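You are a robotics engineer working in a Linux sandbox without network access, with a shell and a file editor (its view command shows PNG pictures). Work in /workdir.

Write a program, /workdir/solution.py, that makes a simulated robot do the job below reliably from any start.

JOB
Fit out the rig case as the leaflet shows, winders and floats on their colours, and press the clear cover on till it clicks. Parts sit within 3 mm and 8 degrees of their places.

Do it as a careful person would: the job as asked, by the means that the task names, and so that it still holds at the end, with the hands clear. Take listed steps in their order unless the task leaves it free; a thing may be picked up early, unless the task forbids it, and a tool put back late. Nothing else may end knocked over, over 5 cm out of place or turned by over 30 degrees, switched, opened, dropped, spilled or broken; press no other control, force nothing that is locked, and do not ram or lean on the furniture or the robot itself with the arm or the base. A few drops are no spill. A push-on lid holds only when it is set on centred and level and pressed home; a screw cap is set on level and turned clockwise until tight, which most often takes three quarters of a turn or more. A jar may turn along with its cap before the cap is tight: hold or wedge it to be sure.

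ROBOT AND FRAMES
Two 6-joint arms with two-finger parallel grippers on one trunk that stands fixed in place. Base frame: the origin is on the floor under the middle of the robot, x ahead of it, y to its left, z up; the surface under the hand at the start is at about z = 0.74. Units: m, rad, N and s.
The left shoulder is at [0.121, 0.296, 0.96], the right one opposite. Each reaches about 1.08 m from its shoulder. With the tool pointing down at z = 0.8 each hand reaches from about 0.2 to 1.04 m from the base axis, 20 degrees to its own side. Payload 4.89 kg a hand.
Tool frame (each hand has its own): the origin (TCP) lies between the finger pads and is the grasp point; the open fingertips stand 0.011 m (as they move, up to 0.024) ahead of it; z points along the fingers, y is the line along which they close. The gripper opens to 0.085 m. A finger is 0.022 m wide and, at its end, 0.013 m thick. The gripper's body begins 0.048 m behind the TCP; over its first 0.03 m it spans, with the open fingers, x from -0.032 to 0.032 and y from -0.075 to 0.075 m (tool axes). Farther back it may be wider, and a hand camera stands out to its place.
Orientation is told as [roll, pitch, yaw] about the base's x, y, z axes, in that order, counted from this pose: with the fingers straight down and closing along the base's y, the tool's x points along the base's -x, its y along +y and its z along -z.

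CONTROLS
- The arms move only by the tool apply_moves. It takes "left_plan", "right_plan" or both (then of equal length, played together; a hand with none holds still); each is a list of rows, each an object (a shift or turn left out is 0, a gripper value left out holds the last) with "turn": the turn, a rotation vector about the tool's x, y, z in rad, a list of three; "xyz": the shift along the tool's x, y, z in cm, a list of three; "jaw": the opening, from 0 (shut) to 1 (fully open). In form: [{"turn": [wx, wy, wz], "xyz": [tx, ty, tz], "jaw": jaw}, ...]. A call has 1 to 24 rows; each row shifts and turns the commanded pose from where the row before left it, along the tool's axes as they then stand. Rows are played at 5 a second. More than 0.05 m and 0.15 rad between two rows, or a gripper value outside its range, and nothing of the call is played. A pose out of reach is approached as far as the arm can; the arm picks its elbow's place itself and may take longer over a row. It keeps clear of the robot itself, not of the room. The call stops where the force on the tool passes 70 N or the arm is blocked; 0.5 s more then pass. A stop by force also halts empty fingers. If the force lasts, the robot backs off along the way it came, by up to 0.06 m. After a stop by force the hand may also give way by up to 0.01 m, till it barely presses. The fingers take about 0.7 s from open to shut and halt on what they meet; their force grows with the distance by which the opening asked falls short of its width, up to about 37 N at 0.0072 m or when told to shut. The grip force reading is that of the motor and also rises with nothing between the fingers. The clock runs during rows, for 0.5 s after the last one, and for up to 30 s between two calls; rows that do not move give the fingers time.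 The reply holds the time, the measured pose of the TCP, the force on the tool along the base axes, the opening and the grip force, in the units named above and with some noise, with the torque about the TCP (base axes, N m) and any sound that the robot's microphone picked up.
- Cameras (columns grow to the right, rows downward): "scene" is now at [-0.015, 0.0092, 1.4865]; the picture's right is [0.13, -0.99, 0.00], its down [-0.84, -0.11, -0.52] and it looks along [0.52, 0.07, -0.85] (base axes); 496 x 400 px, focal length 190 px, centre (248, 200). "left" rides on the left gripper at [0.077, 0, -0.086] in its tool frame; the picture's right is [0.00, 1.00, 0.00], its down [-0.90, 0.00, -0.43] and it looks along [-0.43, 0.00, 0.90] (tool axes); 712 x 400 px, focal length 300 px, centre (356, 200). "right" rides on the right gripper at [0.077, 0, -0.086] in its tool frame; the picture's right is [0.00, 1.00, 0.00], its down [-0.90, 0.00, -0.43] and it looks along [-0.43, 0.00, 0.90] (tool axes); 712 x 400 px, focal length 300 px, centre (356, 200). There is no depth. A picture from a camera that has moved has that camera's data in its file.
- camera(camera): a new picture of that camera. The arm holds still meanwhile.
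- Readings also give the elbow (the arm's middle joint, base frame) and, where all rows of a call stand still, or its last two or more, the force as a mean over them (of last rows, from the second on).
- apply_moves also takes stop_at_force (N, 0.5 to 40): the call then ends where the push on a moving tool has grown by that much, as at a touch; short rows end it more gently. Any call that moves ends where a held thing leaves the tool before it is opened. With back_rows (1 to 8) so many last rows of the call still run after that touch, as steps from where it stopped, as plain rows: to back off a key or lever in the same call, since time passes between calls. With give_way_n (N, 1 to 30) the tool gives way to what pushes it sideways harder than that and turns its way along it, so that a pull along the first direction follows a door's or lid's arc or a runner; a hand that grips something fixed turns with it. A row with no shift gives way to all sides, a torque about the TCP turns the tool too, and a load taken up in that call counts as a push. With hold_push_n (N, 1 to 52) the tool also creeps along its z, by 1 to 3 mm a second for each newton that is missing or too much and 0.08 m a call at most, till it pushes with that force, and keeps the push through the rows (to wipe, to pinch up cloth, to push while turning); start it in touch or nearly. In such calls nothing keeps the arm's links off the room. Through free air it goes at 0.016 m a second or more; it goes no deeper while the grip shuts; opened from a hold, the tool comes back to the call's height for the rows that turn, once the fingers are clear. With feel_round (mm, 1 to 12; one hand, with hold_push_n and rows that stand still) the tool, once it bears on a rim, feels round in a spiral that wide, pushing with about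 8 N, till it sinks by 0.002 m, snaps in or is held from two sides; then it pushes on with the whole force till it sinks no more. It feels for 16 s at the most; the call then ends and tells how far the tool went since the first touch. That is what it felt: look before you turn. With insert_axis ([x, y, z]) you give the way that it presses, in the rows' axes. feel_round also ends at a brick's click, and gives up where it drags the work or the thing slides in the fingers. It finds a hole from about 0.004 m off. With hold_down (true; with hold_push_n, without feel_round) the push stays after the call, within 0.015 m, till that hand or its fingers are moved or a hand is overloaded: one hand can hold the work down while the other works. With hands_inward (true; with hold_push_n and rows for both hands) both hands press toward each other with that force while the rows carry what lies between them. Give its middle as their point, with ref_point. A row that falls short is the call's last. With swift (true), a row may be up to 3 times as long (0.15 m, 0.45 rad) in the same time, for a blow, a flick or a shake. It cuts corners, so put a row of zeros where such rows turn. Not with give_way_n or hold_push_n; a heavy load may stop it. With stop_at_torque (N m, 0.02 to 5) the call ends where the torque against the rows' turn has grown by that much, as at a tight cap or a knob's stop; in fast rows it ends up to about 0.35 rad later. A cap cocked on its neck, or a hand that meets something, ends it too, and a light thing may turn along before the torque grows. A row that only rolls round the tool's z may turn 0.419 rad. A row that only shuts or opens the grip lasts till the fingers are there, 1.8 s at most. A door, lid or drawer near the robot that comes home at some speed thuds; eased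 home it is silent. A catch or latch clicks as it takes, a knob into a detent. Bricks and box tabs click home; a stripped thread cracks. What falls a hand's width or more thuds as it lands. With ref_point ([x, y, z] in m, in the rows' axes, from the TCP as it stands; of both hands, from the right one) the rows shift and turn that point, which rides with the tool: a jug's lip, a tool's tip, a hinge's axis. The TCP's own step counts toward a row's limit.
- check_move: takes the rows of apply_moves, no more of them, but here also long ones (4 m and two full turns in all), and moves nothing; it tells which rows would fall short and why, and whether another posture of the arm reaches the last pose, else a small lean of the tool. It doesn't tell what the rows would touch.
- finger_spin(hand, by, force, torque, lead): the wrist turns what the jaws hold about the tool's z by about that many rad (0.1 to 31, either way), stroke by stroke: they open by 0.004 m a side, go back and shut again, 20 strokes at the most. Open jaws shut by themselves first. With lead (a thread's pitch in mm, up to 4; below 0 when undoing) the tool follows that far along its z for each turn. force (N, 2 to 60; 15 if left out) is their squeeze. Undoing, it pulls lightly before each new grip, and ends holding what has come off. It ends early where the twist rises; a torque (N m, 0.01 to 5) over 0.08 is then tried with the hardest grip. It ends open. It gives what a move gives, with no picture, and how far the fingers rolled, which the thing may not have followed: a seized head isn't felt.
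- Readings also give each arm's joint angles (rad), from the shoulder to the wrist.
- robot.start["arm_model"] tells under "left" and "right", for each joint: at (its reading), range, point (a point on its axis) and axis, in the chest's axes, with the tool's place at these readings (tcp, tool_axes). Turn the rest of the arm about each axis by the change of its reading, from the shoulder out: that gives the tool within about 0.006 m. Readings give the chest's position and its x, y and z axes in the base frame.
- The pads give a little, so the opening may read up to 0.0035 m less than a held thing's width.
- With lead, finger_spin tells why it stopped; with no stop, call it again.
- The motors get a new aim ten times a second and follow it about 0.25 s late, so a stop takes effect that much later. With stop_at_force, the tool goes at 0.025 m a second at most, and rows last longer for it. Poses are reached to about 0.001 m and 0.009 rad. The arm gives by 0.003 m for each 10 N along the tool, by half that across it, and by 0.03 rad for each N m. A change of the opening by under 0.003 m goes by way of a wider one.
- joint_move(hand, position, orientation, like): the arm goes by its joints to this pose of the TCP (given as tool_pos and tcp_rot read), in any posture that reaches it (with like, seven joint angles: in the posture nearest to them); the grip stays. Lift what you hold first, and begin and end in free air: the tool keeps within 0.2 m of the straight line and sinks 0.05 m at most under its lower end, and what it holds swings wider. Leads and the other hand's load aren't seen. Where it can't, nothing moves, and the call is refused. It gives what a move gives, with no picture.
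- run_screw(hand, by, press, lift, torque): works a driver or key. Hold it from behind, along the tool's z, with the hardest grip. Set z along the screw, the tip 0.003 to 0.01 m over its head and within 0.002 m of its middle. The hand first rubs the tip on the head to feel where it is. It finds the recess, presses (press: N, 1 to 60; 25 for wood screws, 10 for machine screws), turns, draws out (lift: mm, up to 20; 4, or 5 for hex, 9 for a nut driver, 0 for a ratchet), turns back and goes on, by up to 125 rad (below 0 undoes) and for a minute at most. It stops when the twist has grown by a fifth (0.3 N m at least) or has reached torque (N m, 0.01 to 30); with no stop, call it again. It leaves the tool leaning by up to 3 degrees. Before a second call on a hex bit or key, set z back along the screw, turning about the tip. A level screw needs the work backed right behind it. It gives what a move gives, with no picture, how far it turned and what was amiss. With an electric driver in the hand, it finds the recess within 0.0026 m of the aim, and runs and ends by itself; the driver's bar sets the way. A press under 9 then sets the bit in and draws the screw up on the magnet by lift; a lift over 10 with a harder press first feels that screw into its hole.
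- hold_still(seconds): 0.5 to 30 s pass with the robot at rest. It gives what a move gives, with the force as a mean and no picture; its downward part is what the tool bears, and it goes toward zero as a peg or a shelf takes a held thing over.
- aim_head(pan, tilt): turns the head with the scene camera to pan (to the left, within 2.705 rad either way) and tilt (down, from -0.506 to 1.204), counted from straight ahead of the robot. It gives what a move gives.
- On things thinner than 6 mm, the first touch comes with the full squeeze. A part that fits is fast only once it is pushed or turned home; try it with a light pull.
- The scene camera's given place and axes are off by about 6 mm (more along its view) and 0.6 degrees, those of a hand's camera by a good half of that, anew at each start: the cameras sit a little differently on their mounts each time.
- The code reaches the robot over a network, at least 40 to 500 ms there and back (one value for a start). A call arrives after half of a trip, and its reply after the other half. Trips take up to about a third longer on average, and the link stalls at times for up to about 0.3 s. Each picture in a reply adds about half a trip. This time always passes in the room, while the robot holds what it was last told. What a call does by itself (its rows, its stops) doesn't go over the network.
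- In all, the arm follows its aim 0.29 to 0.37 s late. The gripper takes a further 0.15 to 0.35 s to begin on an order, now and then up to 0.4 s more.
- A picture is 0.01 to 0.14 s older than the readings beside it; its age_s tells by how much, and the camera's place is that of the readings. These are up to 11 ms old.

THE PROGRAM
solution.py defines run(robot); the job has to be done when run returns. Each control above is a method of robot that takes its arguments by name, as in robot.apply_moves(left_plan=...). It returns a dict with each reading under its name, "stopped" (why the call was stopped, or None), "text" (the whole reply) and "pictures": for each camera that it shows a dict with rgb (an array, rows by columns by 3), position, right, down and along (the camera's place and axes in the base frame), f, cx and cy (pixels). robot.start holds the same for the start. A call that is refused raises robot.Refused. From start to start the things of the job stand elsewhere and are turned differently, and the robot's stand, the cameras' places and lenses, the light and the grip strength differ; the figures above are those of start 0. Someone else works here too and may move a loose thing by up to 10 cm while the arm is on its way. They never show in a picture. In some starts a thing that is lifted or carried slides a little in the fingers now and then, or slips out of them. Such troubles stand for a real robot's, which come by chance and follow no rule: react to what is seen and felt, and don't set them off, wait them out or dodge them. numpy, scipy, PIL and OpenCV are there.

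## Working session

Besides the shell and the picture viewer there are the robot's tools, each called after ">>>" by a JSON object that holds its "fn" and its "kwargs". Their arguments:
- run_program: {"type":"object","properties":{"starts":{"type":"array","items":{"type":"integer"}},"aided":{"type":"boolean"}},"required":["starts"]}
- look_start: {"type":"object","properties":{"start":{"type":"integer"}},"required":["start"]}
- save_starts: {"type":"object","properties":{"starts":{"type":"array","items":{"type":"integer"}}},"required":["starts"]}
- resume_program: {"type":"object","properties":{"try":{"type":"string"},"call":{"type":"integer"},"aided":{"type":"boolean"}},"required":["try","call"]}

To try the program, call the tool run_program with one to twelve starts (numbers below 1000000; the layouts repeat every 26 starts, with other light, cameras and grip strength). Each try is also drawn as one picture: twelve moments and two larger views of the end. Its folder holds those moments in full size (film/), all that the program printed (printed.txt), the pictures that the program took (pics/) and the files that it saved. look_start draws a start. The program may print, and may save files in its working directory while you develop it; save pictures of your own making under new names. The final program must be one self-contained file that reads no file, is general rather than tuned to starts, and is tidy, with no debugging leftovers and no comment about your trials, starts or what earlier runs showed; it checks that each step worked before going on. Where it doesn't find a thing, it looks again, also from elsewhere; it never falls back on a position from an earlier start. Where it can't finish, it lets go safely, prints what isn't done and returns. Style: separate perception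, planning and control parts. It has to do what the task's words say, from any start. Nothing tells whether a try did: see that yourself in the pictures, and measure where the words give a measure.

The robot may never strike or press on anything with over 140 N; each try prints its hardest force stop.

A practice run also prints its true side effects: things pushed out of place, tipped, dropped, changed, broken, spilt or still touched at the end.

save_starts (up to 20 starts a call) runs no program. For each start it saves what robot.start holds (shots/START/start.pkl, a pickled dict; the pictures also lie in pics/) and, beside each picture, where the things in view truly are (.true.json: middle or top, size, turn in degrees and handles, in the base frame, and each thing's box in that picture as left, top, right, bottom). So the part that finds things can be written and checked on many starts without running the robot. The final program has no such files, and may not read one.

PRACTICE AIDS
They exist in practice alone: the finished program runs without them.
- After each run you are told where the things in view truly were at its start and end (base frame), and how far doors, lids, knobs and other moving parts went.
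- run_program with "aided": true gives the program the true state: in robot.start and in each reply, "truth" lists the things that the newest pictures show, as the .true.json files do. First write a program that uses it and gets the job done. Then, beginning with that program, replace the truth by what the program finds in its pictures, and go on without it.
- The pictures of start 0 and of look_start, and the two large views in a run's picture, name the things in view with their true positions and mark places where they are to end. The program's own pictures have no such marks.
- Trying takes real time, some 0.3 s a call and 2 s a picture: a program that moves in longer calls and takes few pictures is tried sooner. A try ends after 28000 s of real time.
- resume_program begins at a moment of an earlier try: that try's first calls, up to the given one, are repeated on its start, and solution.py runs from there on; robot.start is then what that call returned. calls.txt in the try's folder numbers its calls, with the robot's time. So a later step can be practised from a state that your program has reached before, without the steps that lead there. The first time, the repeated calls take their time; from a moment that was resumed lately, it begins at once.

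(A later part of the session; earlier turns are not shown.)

```bash
cd /workdir; cat src/f_hand.py src/g_lookout.py
```

```text
# ---------------------------------------------------------------- control: one hand

TRAVEL_HEIGHT = TABLE + 0.092
MOST_ROWS = 24


class Setback(Exception):
    """A step didn't work out; the job looks again and goes on from what it finds.

    It may name the hand and the tool pose that didn't serve."""

    def __init__(self, why, hand=None, tool=None):
        super().__init__(why)
        self.hand, self.tool = hand, tool


class Shortfall(Setback):
    """The arm didn't get as far as it was told to."""


class Obstruction(Setback):
    """The fingers met something that wasn't known to be there."""


class NoClick(Setback):
    """The cover was pressed on and didn't snap."""


def rows_through(start, poses):
    """The rows that lead the tool from the start through these poses."""
    steps = [a.inverse() @ b for a, b in zip([start] + poses, poses)]
    return [{"xyz": (100 * step.p).tolist(), "turn": turn_vector(step.R).tolist()} for step in steps]


def straight(start, shift, step):
    count = max(1, int(np.ceil(np.linalg.norm(shift) / step)))
    return [start.shifted(shift * (k + 1) / count) for k in range(count)]


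class Aim:
    """The pose that the robot is told to hold. The arm misses it a little, so it is estimated (Kalman)."""

    def __init__(self, tool):
        self.pose, self.spread = tool, np.diag([1 * MM] * 3 + [0.003] * 3) ** 2

    def move(self, pose):
        """Rows are relative, so an error in the turn carries over into the place."""
        carry = np.eye(6)
        carry[:3, 3:] = np.cross(pose.p - self.pose.p, np.eye(3))
        self.pose = pose
        self.spread = carry @ self.spread @ carry.T + np.diag([0.05 * MM] * 3 + [1e-4] * 3) ** 2

    def halt(self, tool, way):
        """A touch ended a straight move along this way where the tool now is."""
        self.move(self.pose.shifted(way * np.dot(tool.p - self.pose.p, way)))
        self.spread[:3, :3] += np.outer(way, way) * MM ** 2

    def observe(self, tool, scatter):
        miss = self.pose.step_to(tool)
        if np.linalg.norm(miss[:3]) > 6 * MM or np.linalg.norm(miss[3:]) > 0.03:
            self.spread = self.spread + np.diag([5 * MM] * 3 + [0.02] * 3) ** 2
        gain = self.spread @ np.linalg.inv(self.spread + np.diag([scatter] * 3 + [0.0025] * 3) ** 2)
        self.pose = self.pose.nudged(gain @ miss)
        self.spread = self.spread - gain @ self.spread


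class Hand:
    """An arm with its gripper and camera. The hands share one dict of the latest readings."""

    def __init__(self, robot, name, readings):
        self.robot, self.name, self.readings = robot, name, readings
        chest = Pose(readings["chest position"], np.array(readings["chest axes"]).T)
        self.arm = Kinematics(readings["arm_model"][name], chest)
        self.camera = Camera(readings["pictures"][name], self.tool)
        self.side = 1 if name == "left" else -1
        self.aim = Aim(self.tool)
        self.load, self.load_width = np.zeros((0, 3)), 0.0
        self.skyline = Terrain([])
        self.sounds = []
        self.parked = False

    def read(self, what):
        return np.array(self.readings[f"{self.name}_{what}"])

    @property
    def tool(self):
        return Pose(self.read("tool_pos"), Rotation.from_euler("xyz", self.read("tcp_rot")).as_matrix() @ TOOL_DOWN)

    @property
    def opening(self):
        return float(self.read("gripper_width"))

    @property
    def holding(self):
        return self.opening > 0.6 * self.load_width > 0

    def look(self):
        return View(self.robot.camera(camera=self.name)["pictures"][self.name], self.camera, self.tool, self.opening)

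    def play(self, rows, **options):
        """Play the rows; returns why the robot stopped short, if it did."""
        self.parked = False
        for first in range(0, len(rows), MOST_ROWS):
            reply = self.robot.apply_moves(**{f"{self.name}_plan": rows[first:first + MOST_ROWS]}, **options)
            self.readings.update(reply)
            self.sounds.append(str(reply.get("heard")))
            if reply["stopped"] or "out of reach" in reply["text"]:
                return reply["stopped"] or "out of reach"
        return None

    def move(self, poses, rest, **options):
        """Lead the tool through the poses; False if a touch that was asked for ended that."""
        start = self.aim.pose
        stopped = self.play(rows_through(start, poses) + [{}] * rest, **options)
        if not stopped:
            self.aim.move(poses[-1])
            self.aim.observe(self.tool, 0.6 * MM + 0.025 * np.linalg.norm(poses[-1].p - ([start] + poses)[-2].p))
        elif "as much as was asked" in stopped:
            self.aim.halt(self.tool, unit(poses[-1].p - start.p))
        else:
            self.aim = Aim(self.tool)
        if self.load_width and (not self.holding or "left the tool" in (stopped or "")):
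            raise Setback("it slipped out of the fingers")
        if stopped == "out of reach":
            raise Shortfall(f"the {self.name} arm fell short of its way")
        if stopped and "as much as was asked" not in stopped:
            raise Setback(f"the {self.name} hand was stopped on its way")
        return not stopped

    def shift(self, step):
        """Make a short move through free air: a shift and a turn."""
        count = int(max(np.linalg.norm(step[:3]) / 0.008, np.linalg.norm(step[3:]) / 0.05)) + 1
        self.move([self.aim.pose.nudged(step * (k + 1) / count) for k in range(count)], 1)

    def line_up(self, goal, tolerance=0.4 * MM):
        """Bring the tool exactly over the goal, going by its readings."""
        for _ in range(3):
            miss = self.tool.step_to(goal) * [1, 1, 0, 1, 1, 1]
            if np.linalg.norm(miss[:3]) < tolerance and abs(miss[5]) < 8 * tolerance and np.linalg.norm(miss[3:]) < 0.015:
                return
            self.shift(miss)

    def lower(self, height, force, step):
        """Go straight down to this height, ever slower; False if a touch ended that."""
        poses, drop = [self.aim.pose], self.aim.pose.p[2] - height
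        while drop > 0.1 * MM:
            row = min(drop, np.clip((drop - 0.015) / 4, step, 5 * MM))
            poses.append(poses[-1].shifted(-row * UP))
            drop -= row
        return len(poses) == 1 or self.move(poses[1:], 0, stop_at_force=force)

    def descend(self, goal, force, step):
        """Go over the goal and down to it; False if a touch ended that."""
        miss = self.aim.pose.step_to(goal) * [1, 1, 0, 1, 1, 1]
        if np.linalg.norm(miss[:3]) > 0.5 * MM or np.linalg.norm(miss[3:]) > 0.005:
            self.shift(miss)
        return self.lower(goal.p[2], force, step)

    def lift(self, height):
        self.shift(np.r_[height * UP, 0, 0, 0])

    def wipe(self, shift, force):
        """Move sideways while pressing down lightly."""
        self.play(rows_through(self.aim.pose, straight(self.aim.pose, shift, 2 * MM)) + [{}], hold_push_n=force)
        self.aim = Aim(self.tool)

    def back_off(self, opening):
        """Open the fingers and draw them back the way they point."""
        self.load, self.load_width = np.zeros((0, 3)), 0.0
        self.set_opening(opening)
        self.move(straight(self.aim.pose, -0.07 * self.tool.axis, 0.012), 0)

    def set_opening(self, opening):
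        self.play([{"jaw": float(np.clip(opening / FULL_OPENING, 0, 1))}, {}])

    def let_go(self, opening):
        self.load, self.load_width = np.zeros((0, 3)), 0.0
        self.set_opening(opening)
        self.rise()

    def raised(self, pose):
        """The pose, lifted if need be till hand and load pass over everything."""
        lowest = pose.outward(np.vstack([hand_corners(0.02), self.load]))[:, 2].min()
        return pose.shifted(max(0.0, TRAVEL_HEIGHT - lowest) * UP)

    def rise(self):
        shift = self.raised(self.aim.pose).p - self.aim.pose.p
        if shift[2] > 3 * MM:
            self.move(straight(self.aim.pose, shift, 0.012), 0)

    def route(self, waypoints):
        """Poses at travel height from where the hand is over each of the waypoints; gently with a load."""
        poses, joints = [self.raised(self.aim.pose)], self.read("joint angles")[self.arm.live]
        step = 0.028 if self.load_width else 0.045
        for waypoint in map(self.raised, waypoints):
            poses += map(self.raised, self.arm.path(poses[-1], joints, waypoint, step))
            joints = self.arm.inverse([waypoint])[0][0]
        return self.vaulted(poses, step)

    def vaulted(self, poses, step):
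        """The route, led over the tall things if it comes near them: straight up, across and straight down."""
        girth = np.vstack([hand_corners(self.opening), self.load, [0, 0, -0.3]])
        lifts = [self.skyline.lift_over(pose.outward(girth)) for pose in poses]
        height = max((pose.p[2] + lift for pose, lift in zip(poses, lifts) if lift > 0), default=0)
        if not height:
            return poses
        high = [pose.shifted(max(0, height - pose.p[2]) * UP) for pose in poses]
        return (poses[:1] + straight(poses[0], high[0].p - poses[0].p, step)
                + high + high[-1:] + straight(high[-1], poses[-1].p - high[-1].p, step))

    def in_reach(self, poses):
        """Whether the robot itself finds these poses within reach, in this order."""
        picked = np.unique(np.linspace(0, len(poses) - 1, MOST_ROWS).round().astype(int))
        rows = rows_through(self.aim.pose, [poses[k] for k in picked])
        try:
            return "every row is in reach" in self.robot.check_move(**{f"{self.name}_plan": rows})["text"]
        except self.robot.Refused:
            return False

    def ways_to(self, goal):
        """Checked routes to over the goal: straight, or else bent away from the robot."""
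        if self.arm.inverse([self.raised(goal)])[1][0] < 0.03:
            return
        middle = (self.tool.p + goal.p) / 2
        detour = Pose([max(middle[0], 0.42), middle[1], max(middle[2], 0.9)], TOOL_DOWN)
        outward = self.tool.shifted([0.1, 0, 0])
        for waypoints in ([goal], [detour, goal], [outward, detour, goal]):
            poses = self.route(waypoints)
            yield poses[1:] if self.in_reach(poses + [goal.shifted([-2 * MM, 0, -3 * MM])]) else None

    def can_reach(self, goal):
        return any(self.ways_to(goal))

    def travel(self, goal):
        """Go up and across to over the goal; False if there is no way."""
        for tried in range(3):
            try:
                self.rise()
                poses = next(filter(None, itertools.islice(self.ways_to(goal), tried, None)), None)
                if poses is not None:
                    self.move(poses, 2)
                return poses is not None
            except Shortfall:
                pass
        return False

    def park(self):
        if not self.parked:
            self.parked = self.travel(Pose([0.4, 0.38 * self.side, 1.4], TOOL_DOWN))


# ---------------------------------------------------------------- control: looking round

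LOOK_DOWN = 0.44
OVERVIEWS = ((0.5, 0.22, 0.25), (0.42, 0.15, LOOK_DOWN), (0.45, 0.45, 0.3))
CALIBRATION_VIEWS = ((0.0, 0.3, 0.0), (1.5, 0.1, 0.06), (1.5, 0.2, -0.08), (0.0, 0.0, 0.08),
                     (-1.5, 0.2, 0.08), (-1.5, 0.0, -0.06))
CLOSE_OFFSETS = np.array([(0, 0), (25, 0), (50, 0), (0, 45), (0, -45), (-40, 0), (0, 80), (0, -80)]) * MM
SURE = {"winder": 0.55, "tub": 0.46, "float": 0.44, "sinker": 0.42, "divider": 0.45, "cover": 0.45}


def leaning(yaw, pitch):
    return yawed(yaw) @ turn([0, pitch, 0]) @ TOOL_DOWN


def camera_at(hand, place, axes):
    """The tool pose with these axes that brings the hand's camera to this place."""
    return Pose(place - axes @ hand.camera.mount.p, axes)


class Lookout:
    """Takes the hand cameras round and keeps the scene up to date."""

    def __init__(self, hands):
        self.hands, self.scene = hands, Scene()
        self.calibrated = {}
        self.hand = hands["right"]

    def use(self, hand):
        """Make this the working hand; the other one gets out of its way."""
        for other in self.hands.values():
            if other is not hand:
                other.park()
        self.hand = hand
        return hand

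    def view_from(self, hand, poses):
        """A list with the view from the first of these poses that the hand gets to, or an empty one."""
        body = hand_surface(round(hand.opening / MM))
        reachable = itertools.compress(poses, hand.arm.inverse(poses)[1] > 0.1)
        for pose in itertools.islice((pose for pose in reachable if hand.skyline.room(pose.outward(body)) >= 8), 8):
            if self.use(hand).travel(pose):
                return [hand.look()]
        return []

    def ready_hands(self):
        return sorted(self.calibrated.values(), key=lambda hand: hand is not self.hand)

    def overview(self, hand, stations):
        return [view for x, y, pitch in stations for view in
                self.view_from(hand, [camera_at(hand, [x, y * hand.side, TABLE + 0.51], leaning(0, pitch))])]

    def case_views(self, hand, stations=CALIBRATION_VIEWS):
        """Views of the case from all round."""
        case, views = self.scene.case, []
        for yaw, pitch, aside in stations:
            poses = []
            for spin in (0, 0.4, -0.4):
                axes = leaning(wrap(2 * case.yaw + np.pi) / 2 + yaw + spin, pitch)
                right, down, along = (axes @ hand.camera.mount.R).T
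                poses.append(camera_at(hand, case.p - 0.22 * along + 0.04 * down + aside * right, axes))
            views += self.view_from(hand, poses)
        return views

    def calibrate(self, hand):
        """Refine the hand camera's mount and white balance on the empty case, and read its colours."""
        scene = self.scene
        for _ in range(3):
            views = self.case_views(hand)
            if len(views) < 4:
                return
            case, score = fit_mount(views, scene.case.p)
            print("calibrated", hand.name, len(views), round(score, 2))  #DBG
            if score > 0.75:
                hand.camera.gains = white_balance(views, case)
                scene.case, scene.seats = case, seats(*read_colours(views, case))
                self.calibrated[hand.name] = hand
                return
            scene.case = spot_case(views[-2:], *around(case.p, 0.13), (-8 * MM, 0, 8 * MM))
            hand.camera.mount = hand.camera.given

    def get_bearings(self):
        """Find the case and the board, calibrate the cameras, and survey the table."""
        scene, overviews = self.scene, []
        for stations in (OVERVIEWS[:2], OVERVIEWS[2:]):
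            for hand in (self.hands["right"], self.hands["left"]):
                views = self.overview(hand, stations)
                overviews += views
                if scene.case is None:
                    fits = [fit_case([view], [spot_case([view], *WORK_AREA)])[::-1] for view in views]
                    print("case", [round(f[0], 2) for f in fits])  #DBG
                    score, case = best_of(fits)
                    scene.case = case if score > 0.4 else None
                if scene.case is not None and hand.name not in self.calibrated:
                    self.calibrate(hand)
            scene.board = find_board(overviews) if self.calibrated else None
            if scene.board is not None:
                break
        else:
            return False
        views = self.survey(scene.board.p, 0.3)
        scene.leaflet = find_leaflet(overviews + views, scene.board)
        note("leaflet", "case leaflet", 0, scene.leaflet and scene.leaflet @ Pose([0, 0.095, 0.133]))  #DBG
        self.hands["left"].skyline = self.hands["right"].skyline = Terrain(leaflet_bodies(scene.leaflet))
        scene.assign(["cover"], scene.search(overviews, ["cover"], *WORK_AREA))
        for name, place in HOLDERS.items():
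            scene.assign([name], [(*scene.refit(name, views, scene.board @ Pose(place)), name)])
        self.find_loose(views, scene.board.p, 0.32)
        self.locate("cover")
        return True

    def find_loose(self, views, middle, radius):
        """Look anew for all round parts that were last seen within this radius, or not at all."""
        scene = self.scene
        for kinds in (("winder", "tub"), ("float",), ("sinker",)):
            names = [name for name in SHAPES if SHAPES[name].kind in kinds and name not in scene.seated
                     and (name not in scene.poses or np.abs(scene.poses[name].p - middle)[:2].max() < radius - 0.02)]
            scene.assign(names, scene.search(views, names, *around(middle, radius)))

    def survey(self, middle, radius):
        """Views from straight above that cover this radius round a point."""
        spread = radius - 0.13
        offsets = ((-0.45, 0.75), (0.4, 0.75), (1.0, 0.6), (1.0, -0.7), (0.4, -0.85), (-0.45, -0.85))
        if spread < 0.05:
            spread, offsets = 0.06, ((-0.5, 1.0), (1.0, 0.0), (-0.5, -1.0))
        views = []
        for offset in offsets:
            x, y = middle[:2] + spread * np.array(offset)
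            for hand in self.ready_hands():
                place = [max(x, 0.27), y, TABLE + 0.36]
                taken = self.view_from(hand, [camera_at(hand, place, leaning(yaw, LOOK_DOWN)) for yaw in (0, 0.6, -0.6)])
                views += taken
                if taken:
                    break
        return views

    def close_views(self, point, facings, height):
        """Views from close over the point, taken from well apart and near these yaws."""
        for hand in self.ready_hands():
            views = []
            for facing in facings:
                yaws = sorted(np.arange(-np.pi, np.pi, np.pi / 8), key=lambda yaw: abs(wrap(yaw - facing)))
                poses = [Pose([*(point[:2] + offset), height], leaning(yaw, 0)) for offset in CLOSE_OFFSETS for yaw in yaws]
                views += self.view_from(hand, [pose for pose in poses if all(
                    angle_between(pose.R[:, 0], view.tool.R[:, 0]) > 1.1 for view in views)])
            if len(views) == len(facings):
                return views
        return []

    def close_fit(self, name, guess):
        """Score and pose of the thing's best fit near the guess, and the close views that it comes from."""
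        scene, shape = self.scene, SHAPES[name]
        facing, apart = (0.0, 0.7) if shape.round else (wrap(2 * guess.yaw) / 2, 1.0)
        height = max(TABLE + 0.125, guess.outward(shape.points)[:, 2].max() + 0.075)
        views = self.close_views(guess.p, (facing - apart, facing + apart), height)
        if views and scene.off_board(guess.p) < 0.02:
            scene.track_board(views)
        if views and scene.in_case(guess.p, 0.05):
            self.track_case(views[-1])
        score, pose = scene.fit_closely(name, views, guess)
        note("examine", name, score, pose)  #DBG
        return score, pose, views

    def examine(self, name, guess, wary=True):
        """Look closely for the thing near this pose; True if it is there."""
        scene, sure = self.scene, SURE[SHAPES[name].kind]
        score, pose, views = self.close_fit(name, guess)
        if score > 0.8 * sure and np.linalg.norm((pose.p - guess.p)[:2]) > 0.02:
            score, pose, views = self.close_fit(name, pose)
        if score < sure:
            return False
        if wary and name in SINKERS and name not in scene.felt:
            for other in set(SINKERS) - {name, *scene.seated, *scene.felt}:
                rival, place = scene.fit_closely(other, views, pose)
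                note("rival", other, rival, place)  #DBG
                if rival > score + 0.07 and np.linalg.norm(place.p - pose.p) < 0.008:
                    scene.relabel(name, other, place)
                    return name in scene.poses and self.examine(name, scene.poses.pop(name), wary=False)
        scene.poses[name] = pose
        scene.refresh(views, pose.p, name)
        return True

    def sightings(self, name, last):
        """Lists of fits of a missing thing, from ever farther round where it was last."""
        scene = self.scene

        def surveyed(middle, radius):
            return scene.search(self.survey(middle, radius), [name], *around(middle, radius))

        def in_case():
            views = self.case_views(self.ready_hands()[0], CALIBRATION_VIEWS[:5])
            return scene.search_case(views, name) if views and SHAPES[name].round and self.track_case(views[0]) else []

        near_case = last is not None and scene.in_case(last.p, 0.06)
        if last is not None:
            yield surveyed(last.p, 0.14)
        if near_case and name not in SINKERS:
            yield in_case()
        for middle in (scene.case.p, scene.board.p) if near_case else (scene.board.p, scene.case.p):
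            yield surveyed(middle, 0.32)
        if not near_case or name in SINKERS:
            yield in_case()

    def locate(self, name):
        """Find the thing where it was last seen, else nearby, else anywhere; True if it is found."""
        last = self.scene.poses.pop(name, None)
        if last is not None and self.examine(name, last):
            return True
        for fits in self.sightings(name, last):
            for score, pose, _ in ranked(fits)[:3]:
                note("sighted", name, score, pose)  #DBG
                if score > 0.8 * FOUND[SHAPES[name].kind] and self.examine(name, pose):
                    return True
        return False

    def track_case(self, view, hidden=()):
        """Update the case's pose from a view; False if the view doesn't show it well enough."""
        scene = self.scene
        bodies = scene.bodies() + list(hidden)
        case, score = fit_case([view], [scene.case], bodies)
        if score < 0.6:
            case, score = max((case, score), fit_case([view], [spot_case([view], *around(case.p, 0.13))], hidden),
                              key=lambda fit: fit[1])
        note("case", "case", score, case)  #DBG
        if score > 0.45:
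            scene.move_case(case)
        return score > 0.45
```

```bash
cd /workdir; cat src/e1_terrain.py src/e2_grasps.py; cat build.sh; cat dev/ed.py
```

```text
# ---------------------------------------------------------------- planning: free room

HAND_BODY = np.array([((-32, -45, -100), (32, 45, -48)), ((-52, -17, -116), (-30, 17, -79)),
                      ((30, -16, -116), (97, 16, -82)), ((-36, -36, -200), (36, 36, -100))]) * MM
WRIST_RADIUS = 0.07


def box_surface(low, high, spacing):
    lines = [np.linspace(a, b, int(np.ceil((b - a) / spacing)) + 1) for a, b in zip(low, high)]
    points = np.stack(np.meshgrid(*lines), -1).reshape(-1, 3)
    return points[(np.isclose(points, low) | np.isclose(points, high)).any(1)]


@functools.cache
def hand_surface(opening_mm):
    """Points (tool frame) all over the hand at this opening."""
    fingers = finger_boxes(opening_mm * MM)
    return np.vstack([box_surface(*box, (3 if box[1, 2] > -0.02 else 6) * MM) for box in fingers]
                     + [box_surface(*box, 9 * MM) for box in HAND_BODY])


def hand_corners(opening):
    return np.vstack([box_corners(*box) for box in (*finger_boxes(opening), *HAND_BODY)])


def leaflet_bodies(leaflet):
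    """Convex bodies round the leaning leaflet, and round the room beside and behind it, which is not looked at."""
    bodies = []
    for share in np.arange(0, 1, 0.02) if leaflet is not None else ():
        left, right = (LEAFLET_WIDTH / 2 + (0.008 if share < limit else 0.8) for limit in (0.9, 0.3))
        bodies.append(leaflet.outward(box_corners((-left, share * LEAFLET_DEPTH - 0.003, 0),
                                                  (right, LEAFLET_DEPTH + 0.1, (share + 0.02) * LEAFLET_HEIGHT))))
    return bodies


def obstacles(scene, without):
    """Convex bodies round all that is known to stand on the table."""
    bodies = [*map(scene.case.outward, CASE_BODIES), *map(scene.board.outward, BOARD_BODIES), *scene.bodies(without)]
    if "cover" in scene.poses and "cover" not in without:
        bodies.append(scene.poses["cover"].outward(COVER_BLOCK))
    return bodies + leaflet_bodies(scene.leaflet)


class Terrain:
    """How high things stand on the table, in mm on a 1 mm grid, widened by each of the margins."""

    CORNER, CELLS = np.array([-0.1, -0.9]), (1800, 1400)
    MARGINS = (1, 2, 3, 5, 8)

    def __init__(self, bodies):
        heights = np.zeros(self.CELLS, np.uint8)
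        for corners in sorted(bodies, key=lambda corners: corners[:, 2].max()):
            hull = cv2.convexHull(np.round((corners[:, :2] - self.CORNER) / MM).astype(np.int32))
            cv2.fillConvexPoly(heights, hull, int(np.clip((corners[:, 2].max() - TABLE) / MM + 0.5, 0, 255)))
        self.heights = heights
        self.widened = [cv2.dilate(heights, cv2.getStructuringElement(cv2.MORPH_ELLIPSE, (2 * margin + 1,) * 2))
                        for margin in self.MARGINS]
        self.coarse = cv2.dilate(heights, np.ones((2 * int(WRIST_RADIUS / MM),) * 2, np.uint8))

    def cells(self, grid, points):
        columns, rows = np.moveaxis(np.round((points[..., :2] - self.CORNER) / MM).astype(int), -1, 0)
        return grid[rows.clip(0, self.CELLS[0] - 1), columns.clip(0, self.CELLS[1] - 1)]

    def level(self, heights, points):
        return TABLE + MM * self.cells(heights, points)

    def room(self, points):
        """The widest margin (mm) by which the points keep clear, when lowered to their place."""
        points = points[points[:, 2] < self.level(self.widened[-1], points) + 0.8 * MM]
        room = 0
        for margin, heights in zip(self.MARGINS, self.widened):
            if (points[:, 2] < self.level(heights, points) + 0.8 * MM).any():
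                break
            room = margin
        return room

    def lift_over(self, points):
        """How much higher the points have to be to pass well over everything."""
        return (self.level(self.coarse, points) + 0.02 - points[:, 2]).max()

    def gaps(self, height):
        """For each cell, how far (mm) it is to the nearest thing that stands higher than this."""
        return cv2.distanceTransform((TABLE + MM * self.heights <= height).astype(np.uint8), cv2.DIST_L2, 5)

    def clears_wrist(self, joints):
        """For rows of joint points: whether forearm and wrist stay over everything."""
        points = np.concatenate([joints[:, 3:], (joints[:, 2:3] + joints[:, 3:4]) / 2], 1)
        return (points[..., 2] - WRIST_RADIUS > self.level(self.coarse, points)).all(1)


# ---------------------------------------------------------------- planning: grips and transfers

PAD = 11 * MM
STEEPEST = np.radians(58)
CHANGE_OF_HANDS = 2.0
STROKE = 0.02
MEETING_PLACES = [(x, y, TABLE + 0.16) for x in (0.42, 0.5) for y in (0.0, -0.12, 0.12)]


class Grip:
    """A way to hold a thing: the tool's pose in the thing's frame, and the width between the pads.

    Made from the middle of the fingertips, the way the fingers point and the line they close on.
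    With feel, the fingertips go up to that much deeper, down to what the thing lies on or stands between.
    The fingers open by no more than the gap (mm) on each side."""

    def __init__(self, tips, along, closing, width, cost=0.0, feel=0.0, gap=np.inf):
        along = unit(along)
        self.tool = Pose(np.subtract(tips, fingertip_lead(width) * along),
                         np.column_stack([np.cross(closing, along), closing, along]))
        self.width, self.cost, self.feel, self.gap = width, cost, feel, gap


def slanted_grips(shape):
    """Grips across a round thing that also serve where its axis is level."""
    radius, half = shape.size[0] / 2, shape.size[2] / 2
    for degrees, cost in ((45, 2.0), (38, 2.5), (52, 2.5), (33, 3.0), (57, 3.0),
                          (90, 3.0), (75, 3.5), (105, 3.5), (120, 4.0)):
        sine, cosine = np.sin(np.radians(degrees)), np.cos(np.radians(degrees))
        for low, extra in ((2 * MM, 0.0), (4.5 * MM, 2.0)):
            across = min(radius - low - PAD * abs(cosine), max(PAD * cosine, 6 * MM))
            height = -2 * MM if shape.kind == "float" else low - half + PAD * sine
            if degrees >= 75:
                height = {"float": 4 * MM, "sinker": -5 * MM}.get(shape.kind, 0.0) - 6 * MM * cosine
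            for side in (1, -1):
                yield Grip([across, 0, height], [sine, 0, -cosine], [0, side, 0], 2 * radius, cost + extra)


@functools.cache
def rough_grips(shape):
    """Further grips across or along a round thing, good enough to lay it elsewhere."""
    width, length = shape.size[::2]
    widest = {"float": [5 * MM], "sinker": [4 * MM - length / 2, length / 2 - 16 * MM]}.get(shape.kind, [0.0])
    grips = []
    for depth, aside, side in itertools.product((8, 5, 2.5), (0, 4, -4, 8, -8), (1, -1)):
        cost = 3 + 12 / depth + abs(aside) / 3
        grips.append(Grip([depth * MM, aside * MM, 0], [1, 0, 0], side * UP, length, cost + 1.5))
        for slant, height in itertools.product(np.radians(np.arange(30, 181, 15)), widest):
            tips = height * UP + turn([0, -slant, 0]) @ [aside * MM, 0, -depth * MM]
            grips.append(Grip(tips, [np.sin(slant), 0, -np.cos(slant)], [0, side, 0], width, cost))
    return sorted(grips, key=lambda grip: grip.cost)


def top_grips(name):
    """Grips from above on a standing thing; on a round one they may lean a little."""
    shape = SHAPES[name]
    top, width = shape.size[2] / 2, 15.7 * MM if name == "cover" else shape.size[1]
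    heights = {"divider": [top - 18 * MM, top - 12 * MM], "cover": [top - 14 * MM], "tub": [4 * MM, 7 * MM],
               "sinker": top - np.array([23, 20]) * MM, "float": [-3 * MM, 0]}[shape.kind]
    shifts = {"long divider": (0, 20, -20, 40, -40, 70, -70), "short divider": (0, 10, -10, 18, -18)}.get(name, (0,))
    leans = (0, 0.15, -0.15) if name == "cover" else (0, 0.2, -0.2, 0.4, -0.4)
    for (rank, height), shift, lean in itertools.product(enumerate(heights), shifts, leans):
        yield Grip([(shift + 8 * lean) * MM, 0, height + 2 * MM * abs(lean)], [np.sin(lean), 0, -np.cos(lean)],
                   [0, 1, 0], width, 1.5 * rank + abs(shift) / 15 + 2 * abs(lean))
    if shape.kind == "sinker":
        yield Grip([0, 0, top - 16.8 * MM], -UP, [0, 1, 0], width, 3.0, feel=1.5 * MM, gap=2.5)


def edge_grips(shape, pose):
    """Grips on the edges of a divider that lies at this pose: from straight above, or square to its face."""
    length, thickness, height = shape.size / MM
    sections = [(block(0, thickness, -height / 2, height / 2, shift), pose.R[:, 0], abs(shift) / 50)
                for shift in (0, 12, -12, 24, -24, 50, -50, 75, -75, 100, -100) if abs(shift) < length / 2]
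    if shape.size[0] < FULL_OPENING:
        sections += [(block(length, thickness, shift - 8, shift + 8), pose.axis, abs(shift) / 10) for shift in (0, 12, -12)]
    for (corners, edge, cost), side, clear in itertools.product(sections, (1, -1), (1.2, 2.7)):
        points, edge = pose.outward(corners), unit(edge * [1, 1, 0])
        level = np.cross(UP, edge)
        sloping = unit(np.cross(pose.R[:, 1] * np.sign(pose.R[2, 1]), edge))
        closings = [level, sloping] if angle_between(level, sloping) > 0.03 else [level]
        for closing, lean in itertools.product(closings, (0, 0.25, -0.25, 0.45, -0.45, 0.7, -0.7)):
            up, middle = np.cross(edge, closing), points.mean(0)
            tips = middle + (((points - middle) @ up).min() + clear * MM) * up
            tips += PAD * np.sign(lean) * (np.cos(lean) * edge + np.sin(lean) * up)
            along = np.sin(lean) * edge - np.cos(lean) * up
            yield Grip(pose.inward(tips), along @ pose.R, side * closing @ pose.R, np.ptp(points @ closing),
                       cost + clear + 10 * abs(lean), feel=6 * MM)


@functools.cache
def grips_of(name):
    shape = SHAPES[name]
    grips = list(slanted_grips(shape)) if shape.round else []
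    if shape.kind == "winder":
        grips += [Grip([-height * MM, 0, 0], [1, 0, 0], UP, shape.size[2], cost)
                  for height, cost in ((5, 0), (10, 1.5), (14, 3))]
    else:
        grips += top_grips(name)
    return sorted(grips, key=lambda grip: grip.cost)


def likenesses(shape):
    """The turns that leave a thing looking the same."""
    count = 24 if shape.round else 2
    turns = list(yawed(np.arange(count) * 2 * np.pi / count))
    if shape.kind in ("winder", "divider"):
        turns += [axes @ turn([np.pi, 0, 0]) for axes in turns]
    return [Pose(R=axes) for axes in turns]


def plumbed(shape, pose):
    """The same pose of a round thing, with its x pointing as far down as it can."""
    if not shape.round or abs(pose.axis[2]) > 0.995:
        return pose
    across = unit(np.cross(UP, pose.axis))
    return Pose(pose.p, np.column_stack([np.cross(across, pose.axis), across, pose.axis]))


def hands_clear(tool, width, other, other_width):
    """Whether two hands at these poses, opened round things of these widths, stay clear of each other."""
    points = other.inward(tool.outward(hand_surface(round(width / MM) + 18)))[:, None]
    boxes = np.vstack([finger_boxes(other_width + 18 * MM), HAND_BODY])
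    return not ((points > boxes[:, 0] - 3 * MM) & (points < boxes[:, 1] + 3 * MM)).all(2).any()


def meeting_axes(giving, taking, side):
    """How to turn a thing so that two tools' axes, given in its frame, lean alike, the second from this side."""
    down, across = unit(giving + taking), unit(giving - taking)
    return np.column_stack([-UP, [0, side, 0], [side, 0, 0]]) @ np.array([down, across, np.cross(down, across)])


class Stance:
    """Where the tool stands to take or leave a thing, and how far the fingers open there."""

    def __init__(self, thing, tool, opening, joints, cost):
        self.thing, self.tool, self.opening, self.joints, self.cost = thing, tool, opening, joints, cost


class Transfer:
    """One hand's way of taking a thing and leaving it elsewhere, or else back at home.

    Where it is left to the other hand, that hand's transfer follows."""

    def __init__(self, hand, grip, take, leave, home=None, follows=None):
        self.hand, self.grip, self.take, self.leave = hand, grip, take, leave
        self.home, self.follows = home or take, follows
        self.cost = grip.cost + take.cost + leave.cost + 0.1 * abs(take.joints[5] - leave.joints[5])


class Planner:
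    """Plans how the hands can move one thing among all the others."""

    TAKE_GAPS, LEAVE_GAPS = (9, 6, 4, 2.5), (4, 2.5, 1.5)

    def __init__(self, arms, scene, name, without=()):
        self.arms, self.scene, self.name, self.shape = arms, scene, name, SHAPES[name]
        self.terrain = Terrain(obstacles(scene, [name, *without]))
        self.refused = []

    def doubt(self, hand, tool):
        """The cost of being like poses that the robot has found out of reach."""
        alike = [other for name, other in self.refused if name == hand
                 and np.linalg.norm(other.p - tool.p) < 0.02 and angle_between(other.axis, tool.axis) < 0.15]
        return sum(np.inf if angle_between(other.R[:, 0], tool.R[:, 0]) < 0.4 else 2.0 for other in alike)

    def stances(self, hand, grip, poses, gaps):
        """The free and reachable stances for this grip with the thing like any of these poses, best first."""
        things = [plumbed(self.shape, pose) @ likeness for pose in poses for likeness in likenesses(self.shape)]
        return self.stances_at(hand, grip, things, gaps)

    def stances_at(self, hand, grip, things, gaps):
        arm, terrain, width = self.arms[hand], self.terrain, round(grip.width / MM)
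        pairs = [(thing, thing @ grip.tool) for thing in things]
        pairs = [(thing, tool) for thing, tool in pairs if -tool.axis[2] > np.cos(STEEPEST)
                 and abs(tool.R[2, 1]) < 0.8 and terrain.room(tool.outward(hand_surface(width)))]
        if not pairs:
            return []
        joints, room = arm.inverse([tool for _, tool in pairs] + [tool.shifted(0.09 * UP) for _, tool in pairs])
        joints, slack = joints[:len(pairs)], np.minimum(*np.split(room, 2))
        found = []
        for (thing, tool), q, free, clear in zip(pairs, joints, slack, terrain.clears_wrist(arm.forward(joints)[2])):
            if free < 0.04 or not clear:
                continue
            rooms = [(terrain.room(tool.outward(hand_surface(round(width + 2 * gap)))), gap)
                     for gap in gaps if gap <= grip.gap]
            cost, gap = min((4 / margin + 6 / gap if margin else np.inf, gap) for margin, gap in rooms)
            cost += 3 * angle_between(tool.axis, -UP) + 10 * max(0, 0.3 - free) + 0.15 * abs(q[5]) + self.doubt(hand, tool)
            if np.isfinite(cost):
                found.append(Stance(thing, tool, min(grip.width + 2 * gap * MM, FULL_OPENING), q, cost))
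        return sorted(found, key=lambda stance: stance.cost)

    def transfer(self, start, goals, grips=None):
        """The best way to bring the thing from one pose to any of the goals, or None."""
        best, least = None, np.inf
        for grip in grips or grips_of(self.name):
            for rank, hand in enumerate(self.arms):
                if grip.cost + CHANGE_OF_HANDS * rank + 3.5 > least:
                    break
                takes = self.stances(hand, grip, [start], self.TAKE_GAPS)
                leaves = self.stances(hand, grip, goals, self.LEAVE_GAPS) if takes else []
                for take, leave in itertools.product(takes[:8], leaves[:8]):
                    transfer = Transfer(hand, grip, take, leave)
                    if transfer.cost + CHANGE_OF_HANDS * rank < least:
                        best, least = transfer, transfer.cost + CHANGE_OF_HANDS * rank
        return best

    def grips_at(self, pose):
        lies = self.shape.kind == "divider" and abs(pose.R[2, 1]) > 0.7
        return grips_of(self.name) + (list(edge_grips(self.shape, pose)) if lies else [])

    def handover(self, start, seat):
        """A way for one hand to take a divider and pass it to the other, which brings it to the seat; or None."""
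        def options(pose, gaps):
            return [(grip.cost + stance.cost, hand, grip, stance) for hand in self.arms for grip in self.grips_at(pose)
                    for stance in self.stances(hand, grip, [pose], gaps)[:1]]

        pairs = itertools.product(options(start, self.TAKE_GAPS), options(seat, self.LEAVE_GAPS))
        for (_, giver, first, take), (_, taker, second, leave) in sorted(pairs, key=lambda pair: pair[0][0] + pair[1][0]):
            for likeness in likenesses(self.shape) if giver != taker else []:
                taking = likeness @ second.tool
                if not (0.7 < angle_between(first.tool.axis, taking.axis) < 1.7
                        and hands_clear(first.tool, first.width, taking, second.width)):
                    continue
                axes = meeting_axes(first.tool.axis, taking.axis, np.sign(self.arms[taker].foot[1]))
                meetings = [Pose(place, axes) for place in MEETING_PLACES
                            if self.terrain.room(Pose(place, axes).outward(self.shape.points))]
                for give in self.stances_at(giver, first, meetings, (6,)):
                    for receive in self.stances_at(taker, second, [give.thing @ likeness], (9,)):
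                        homes = self.stances(taker, second, [self.scene.board @ Pose(HOLDERS[self.name])], self.LEAVE_GAPS)
                        return Transfer(giver, first, take, give,
                                        follows=Transfer(taker, second, receive, leave, (homes + [leave])[0]))
        return None

    def free_spots(self, near):
        """Points on the flat of the board or table with room all round, the handiest first."""
        scene = self.scene
        grid = floor_grid(*WORK_AREA, 0, 0.01).reshape(-1, 3)
        grid = grid[scene.inland(grid) > 0.03]
        grid = grid[[not scene.in_case(point) for point in grid]]
        grid[:, 2] = self.terrain.level(self.terrain.heights, grid)
        radii = np.arange(3, 60, 3) * MM
        rings = self.terrain.level(self.terrain.heights, grid[:, None, None] + np.multiply.outer(radii, circle(72)))
        steps = rings - grid[:, None, None, 2]
        blocked = (steps > MM).any(2) | ((steps < -MM).any(2) & (radii < self.shape.size[0] / 2 + 8 * MM))
        room = np.where(blocked.any(1), radii[blocked.argmax(1)], radii[-1])
        cost = np.linalg.norm((grid - near)[:, :2], axis=1) - 8 * room
        usable = (grid[:, 2] < BOARD_TOP + MM) & (room > self.shape.size[0] / 2 + 10 * MM)
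        spots = []
        for spot in grid[usable][np.argsort(cost[usable])]:
            if all(np.linalg.norm(spot - other) > 0.05 for other in spots):
                spots.append(spot)
        return spots

    def standing_at(self, spot):
        axes = upright(self.shape)
        yaws = np.arange(8) * np.pi / 8 if self.shape.kind == "winder" else [0.0]
        return [Pose(spot + self.shape.depth(axes) * UP, yawed(yaw) @ axes) for yaw in yaws]

    def lying_at(self, spot):
        """Poses on this spot in which the thing lies so that it can be stood up there."""
        attitudes = [np.eye(3)] if self.shape.kind == "winder" else lying(6, 2 * np.pi)
        poses = [Pose(spot + self.shape.depth(axes) * UP, axes) for axes in attitudes]
        return [pose for pose in poses if self.transfer(pose, self.standing_at(spot))]

    def free_grips(self, start, grips):
        """Those of the grips by which a hand can take the thing from this pose."""
        return (grip for grip in grips if any(self.stances(hand, grip, [start], self.TAKE_GAPS) for hand in self.arms))

    def can_take(self, start):
        rough = rough_grips(self.shape) if self.shape.round else []
        return any(self.free_grips(start, self.grips_at(start) + rough))

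    def stopover(self, start, seat, shunned=None):
        """A way to stand the thing, or else to lay it, on a free spot on the way to its seat; or None."""
        spots = [spot for spot in self.free_spots((start.p + seat.p) / 2)[:12]
                 if (shunned is None or np.linalg.norm(spot - shunned) > 0.1)
                 and self.transfer(self.standing_at(spot)[0], [seat])]
        for grips in (grips_of(self.name), rough_grips(self.shape)):
            grips = list(itertools.islice(self.free_grips(start, grips), 40))
            for poses_at in (self.standing_at, self.lying_at) if grips else ():
                ways = filter(None, (self.transfer(start, poses_at(spot), grips) for spot in spots))
                found = [(way.cost + 0.5 * rank, way) for rank, way in enumerate(itertools.islice(ways, 3))]
                if found:
                    return min(found, key=lambda pair: pair[0])[1]
        return None

    def refuge(self, transfer):
        """Where to leave the thing if its transfer fails. A round one may roll, so that is well within the table."""
        spots = self.free_spots((self.scene.board.p + self.scene.case.p) / 2)[:6] if self.shape.round else []
        stances = (stance for spot in spots if np.linalg.norm(spot - transfer.leave.thing.p) > 0.05
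                   for stance in self.stances(transfer.hand, transfer.grip, self.standing_at(spot), self.LEAVE_GAPS))
        return next(stances, transfer.home)

    def drag(self, start):
        """A way to roll or slide a lying thing off what hems it in, under the shut fingertips; or None."""
        terrain, points = self.terrain, start.outward(self.shape.points)
        low, high = points[:, 2].min(), points[:, 2].max()
        if high - low > self.shape.size.min() + 9 * MM:
            return None
        gaps, ways = terrain.gaps(low + 4 * MM), []
        for way in circle(16):
            room = [min(terrain.cells(gaps, points + share * STROKE * way).min(), 25) for share in (0, 0.5, 1, 1.5)]
            ahead = start.p + STROKE * way[None]
            if (min(room[1:3]) > room[0] - 1 and np.mean(room[1:]) > room[0] + 2 and self.scene.inland(ahead)[0] > -0.032
                    and terrain.level(terrain.heights, ahead)[0] > low - 4 * MM):
                ways.append((-np.mean(room[1:]), way))
        top, grip = points[points[:, 2] > high - 0.7 * MM].mean(0), Grip(np.zeros(3), -UP, [0, 1, 0], 0.0)
        for (_, way), behind, hand in itertools.product(sorted(ways, key=lambda pair: pair[0]), (4 * MM, 0, -4 * MM), self.arms):
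            things = [Pose(top - behind * way, axes) for axes in yawed(np.arange(12) * np.pi / 6)]
            for take in self.stances_at(hand, grip, things, (0.4,)):
                for leave in self.stances_at(hand, grip, [take.thing.shifted(STROKE * way)], (0.4,)):
                    return Transfer(hand, grip, take, leave)
        return None
#!/bin/bash
cd /workdir
if [ "$1" = final ]; then cat src/*.py | grep -v '#DBG' > solution.py
elif [ "$1" = faults ]; then (cat src/*.py dev/wrap.py; echo "$2"; cat dev/faults.py) > solution.py
elif [ "$1" = resume ]; then (cat src/*.py dev/wrap.py; echo "RUN=\"$2\"; AT=$3"; cat dev/resume.py) > solution.py
else cat src/*.py dev/wrap.py > solution.py; fi
python3 -c "compile(open('solution.py').read(),'s','exec')"; wc -l solution.py
def sub(f,a,b,cnt=1):
    f='/workdir/src/'+f if not f.startswith(('dev','/')) else f
    s=open(f).read(); assert a in s,(f,a[:60]); open(f,'w').write(s.replace(a,b,cnt))
def between(f,a,b,new):
    f='/workdir/src/'+f
    s=open(f).read(); i=s.index(a); j=s.index(b,i) if b else len(s); open(f,'w').write(s[:i]+new+s[j:])
```

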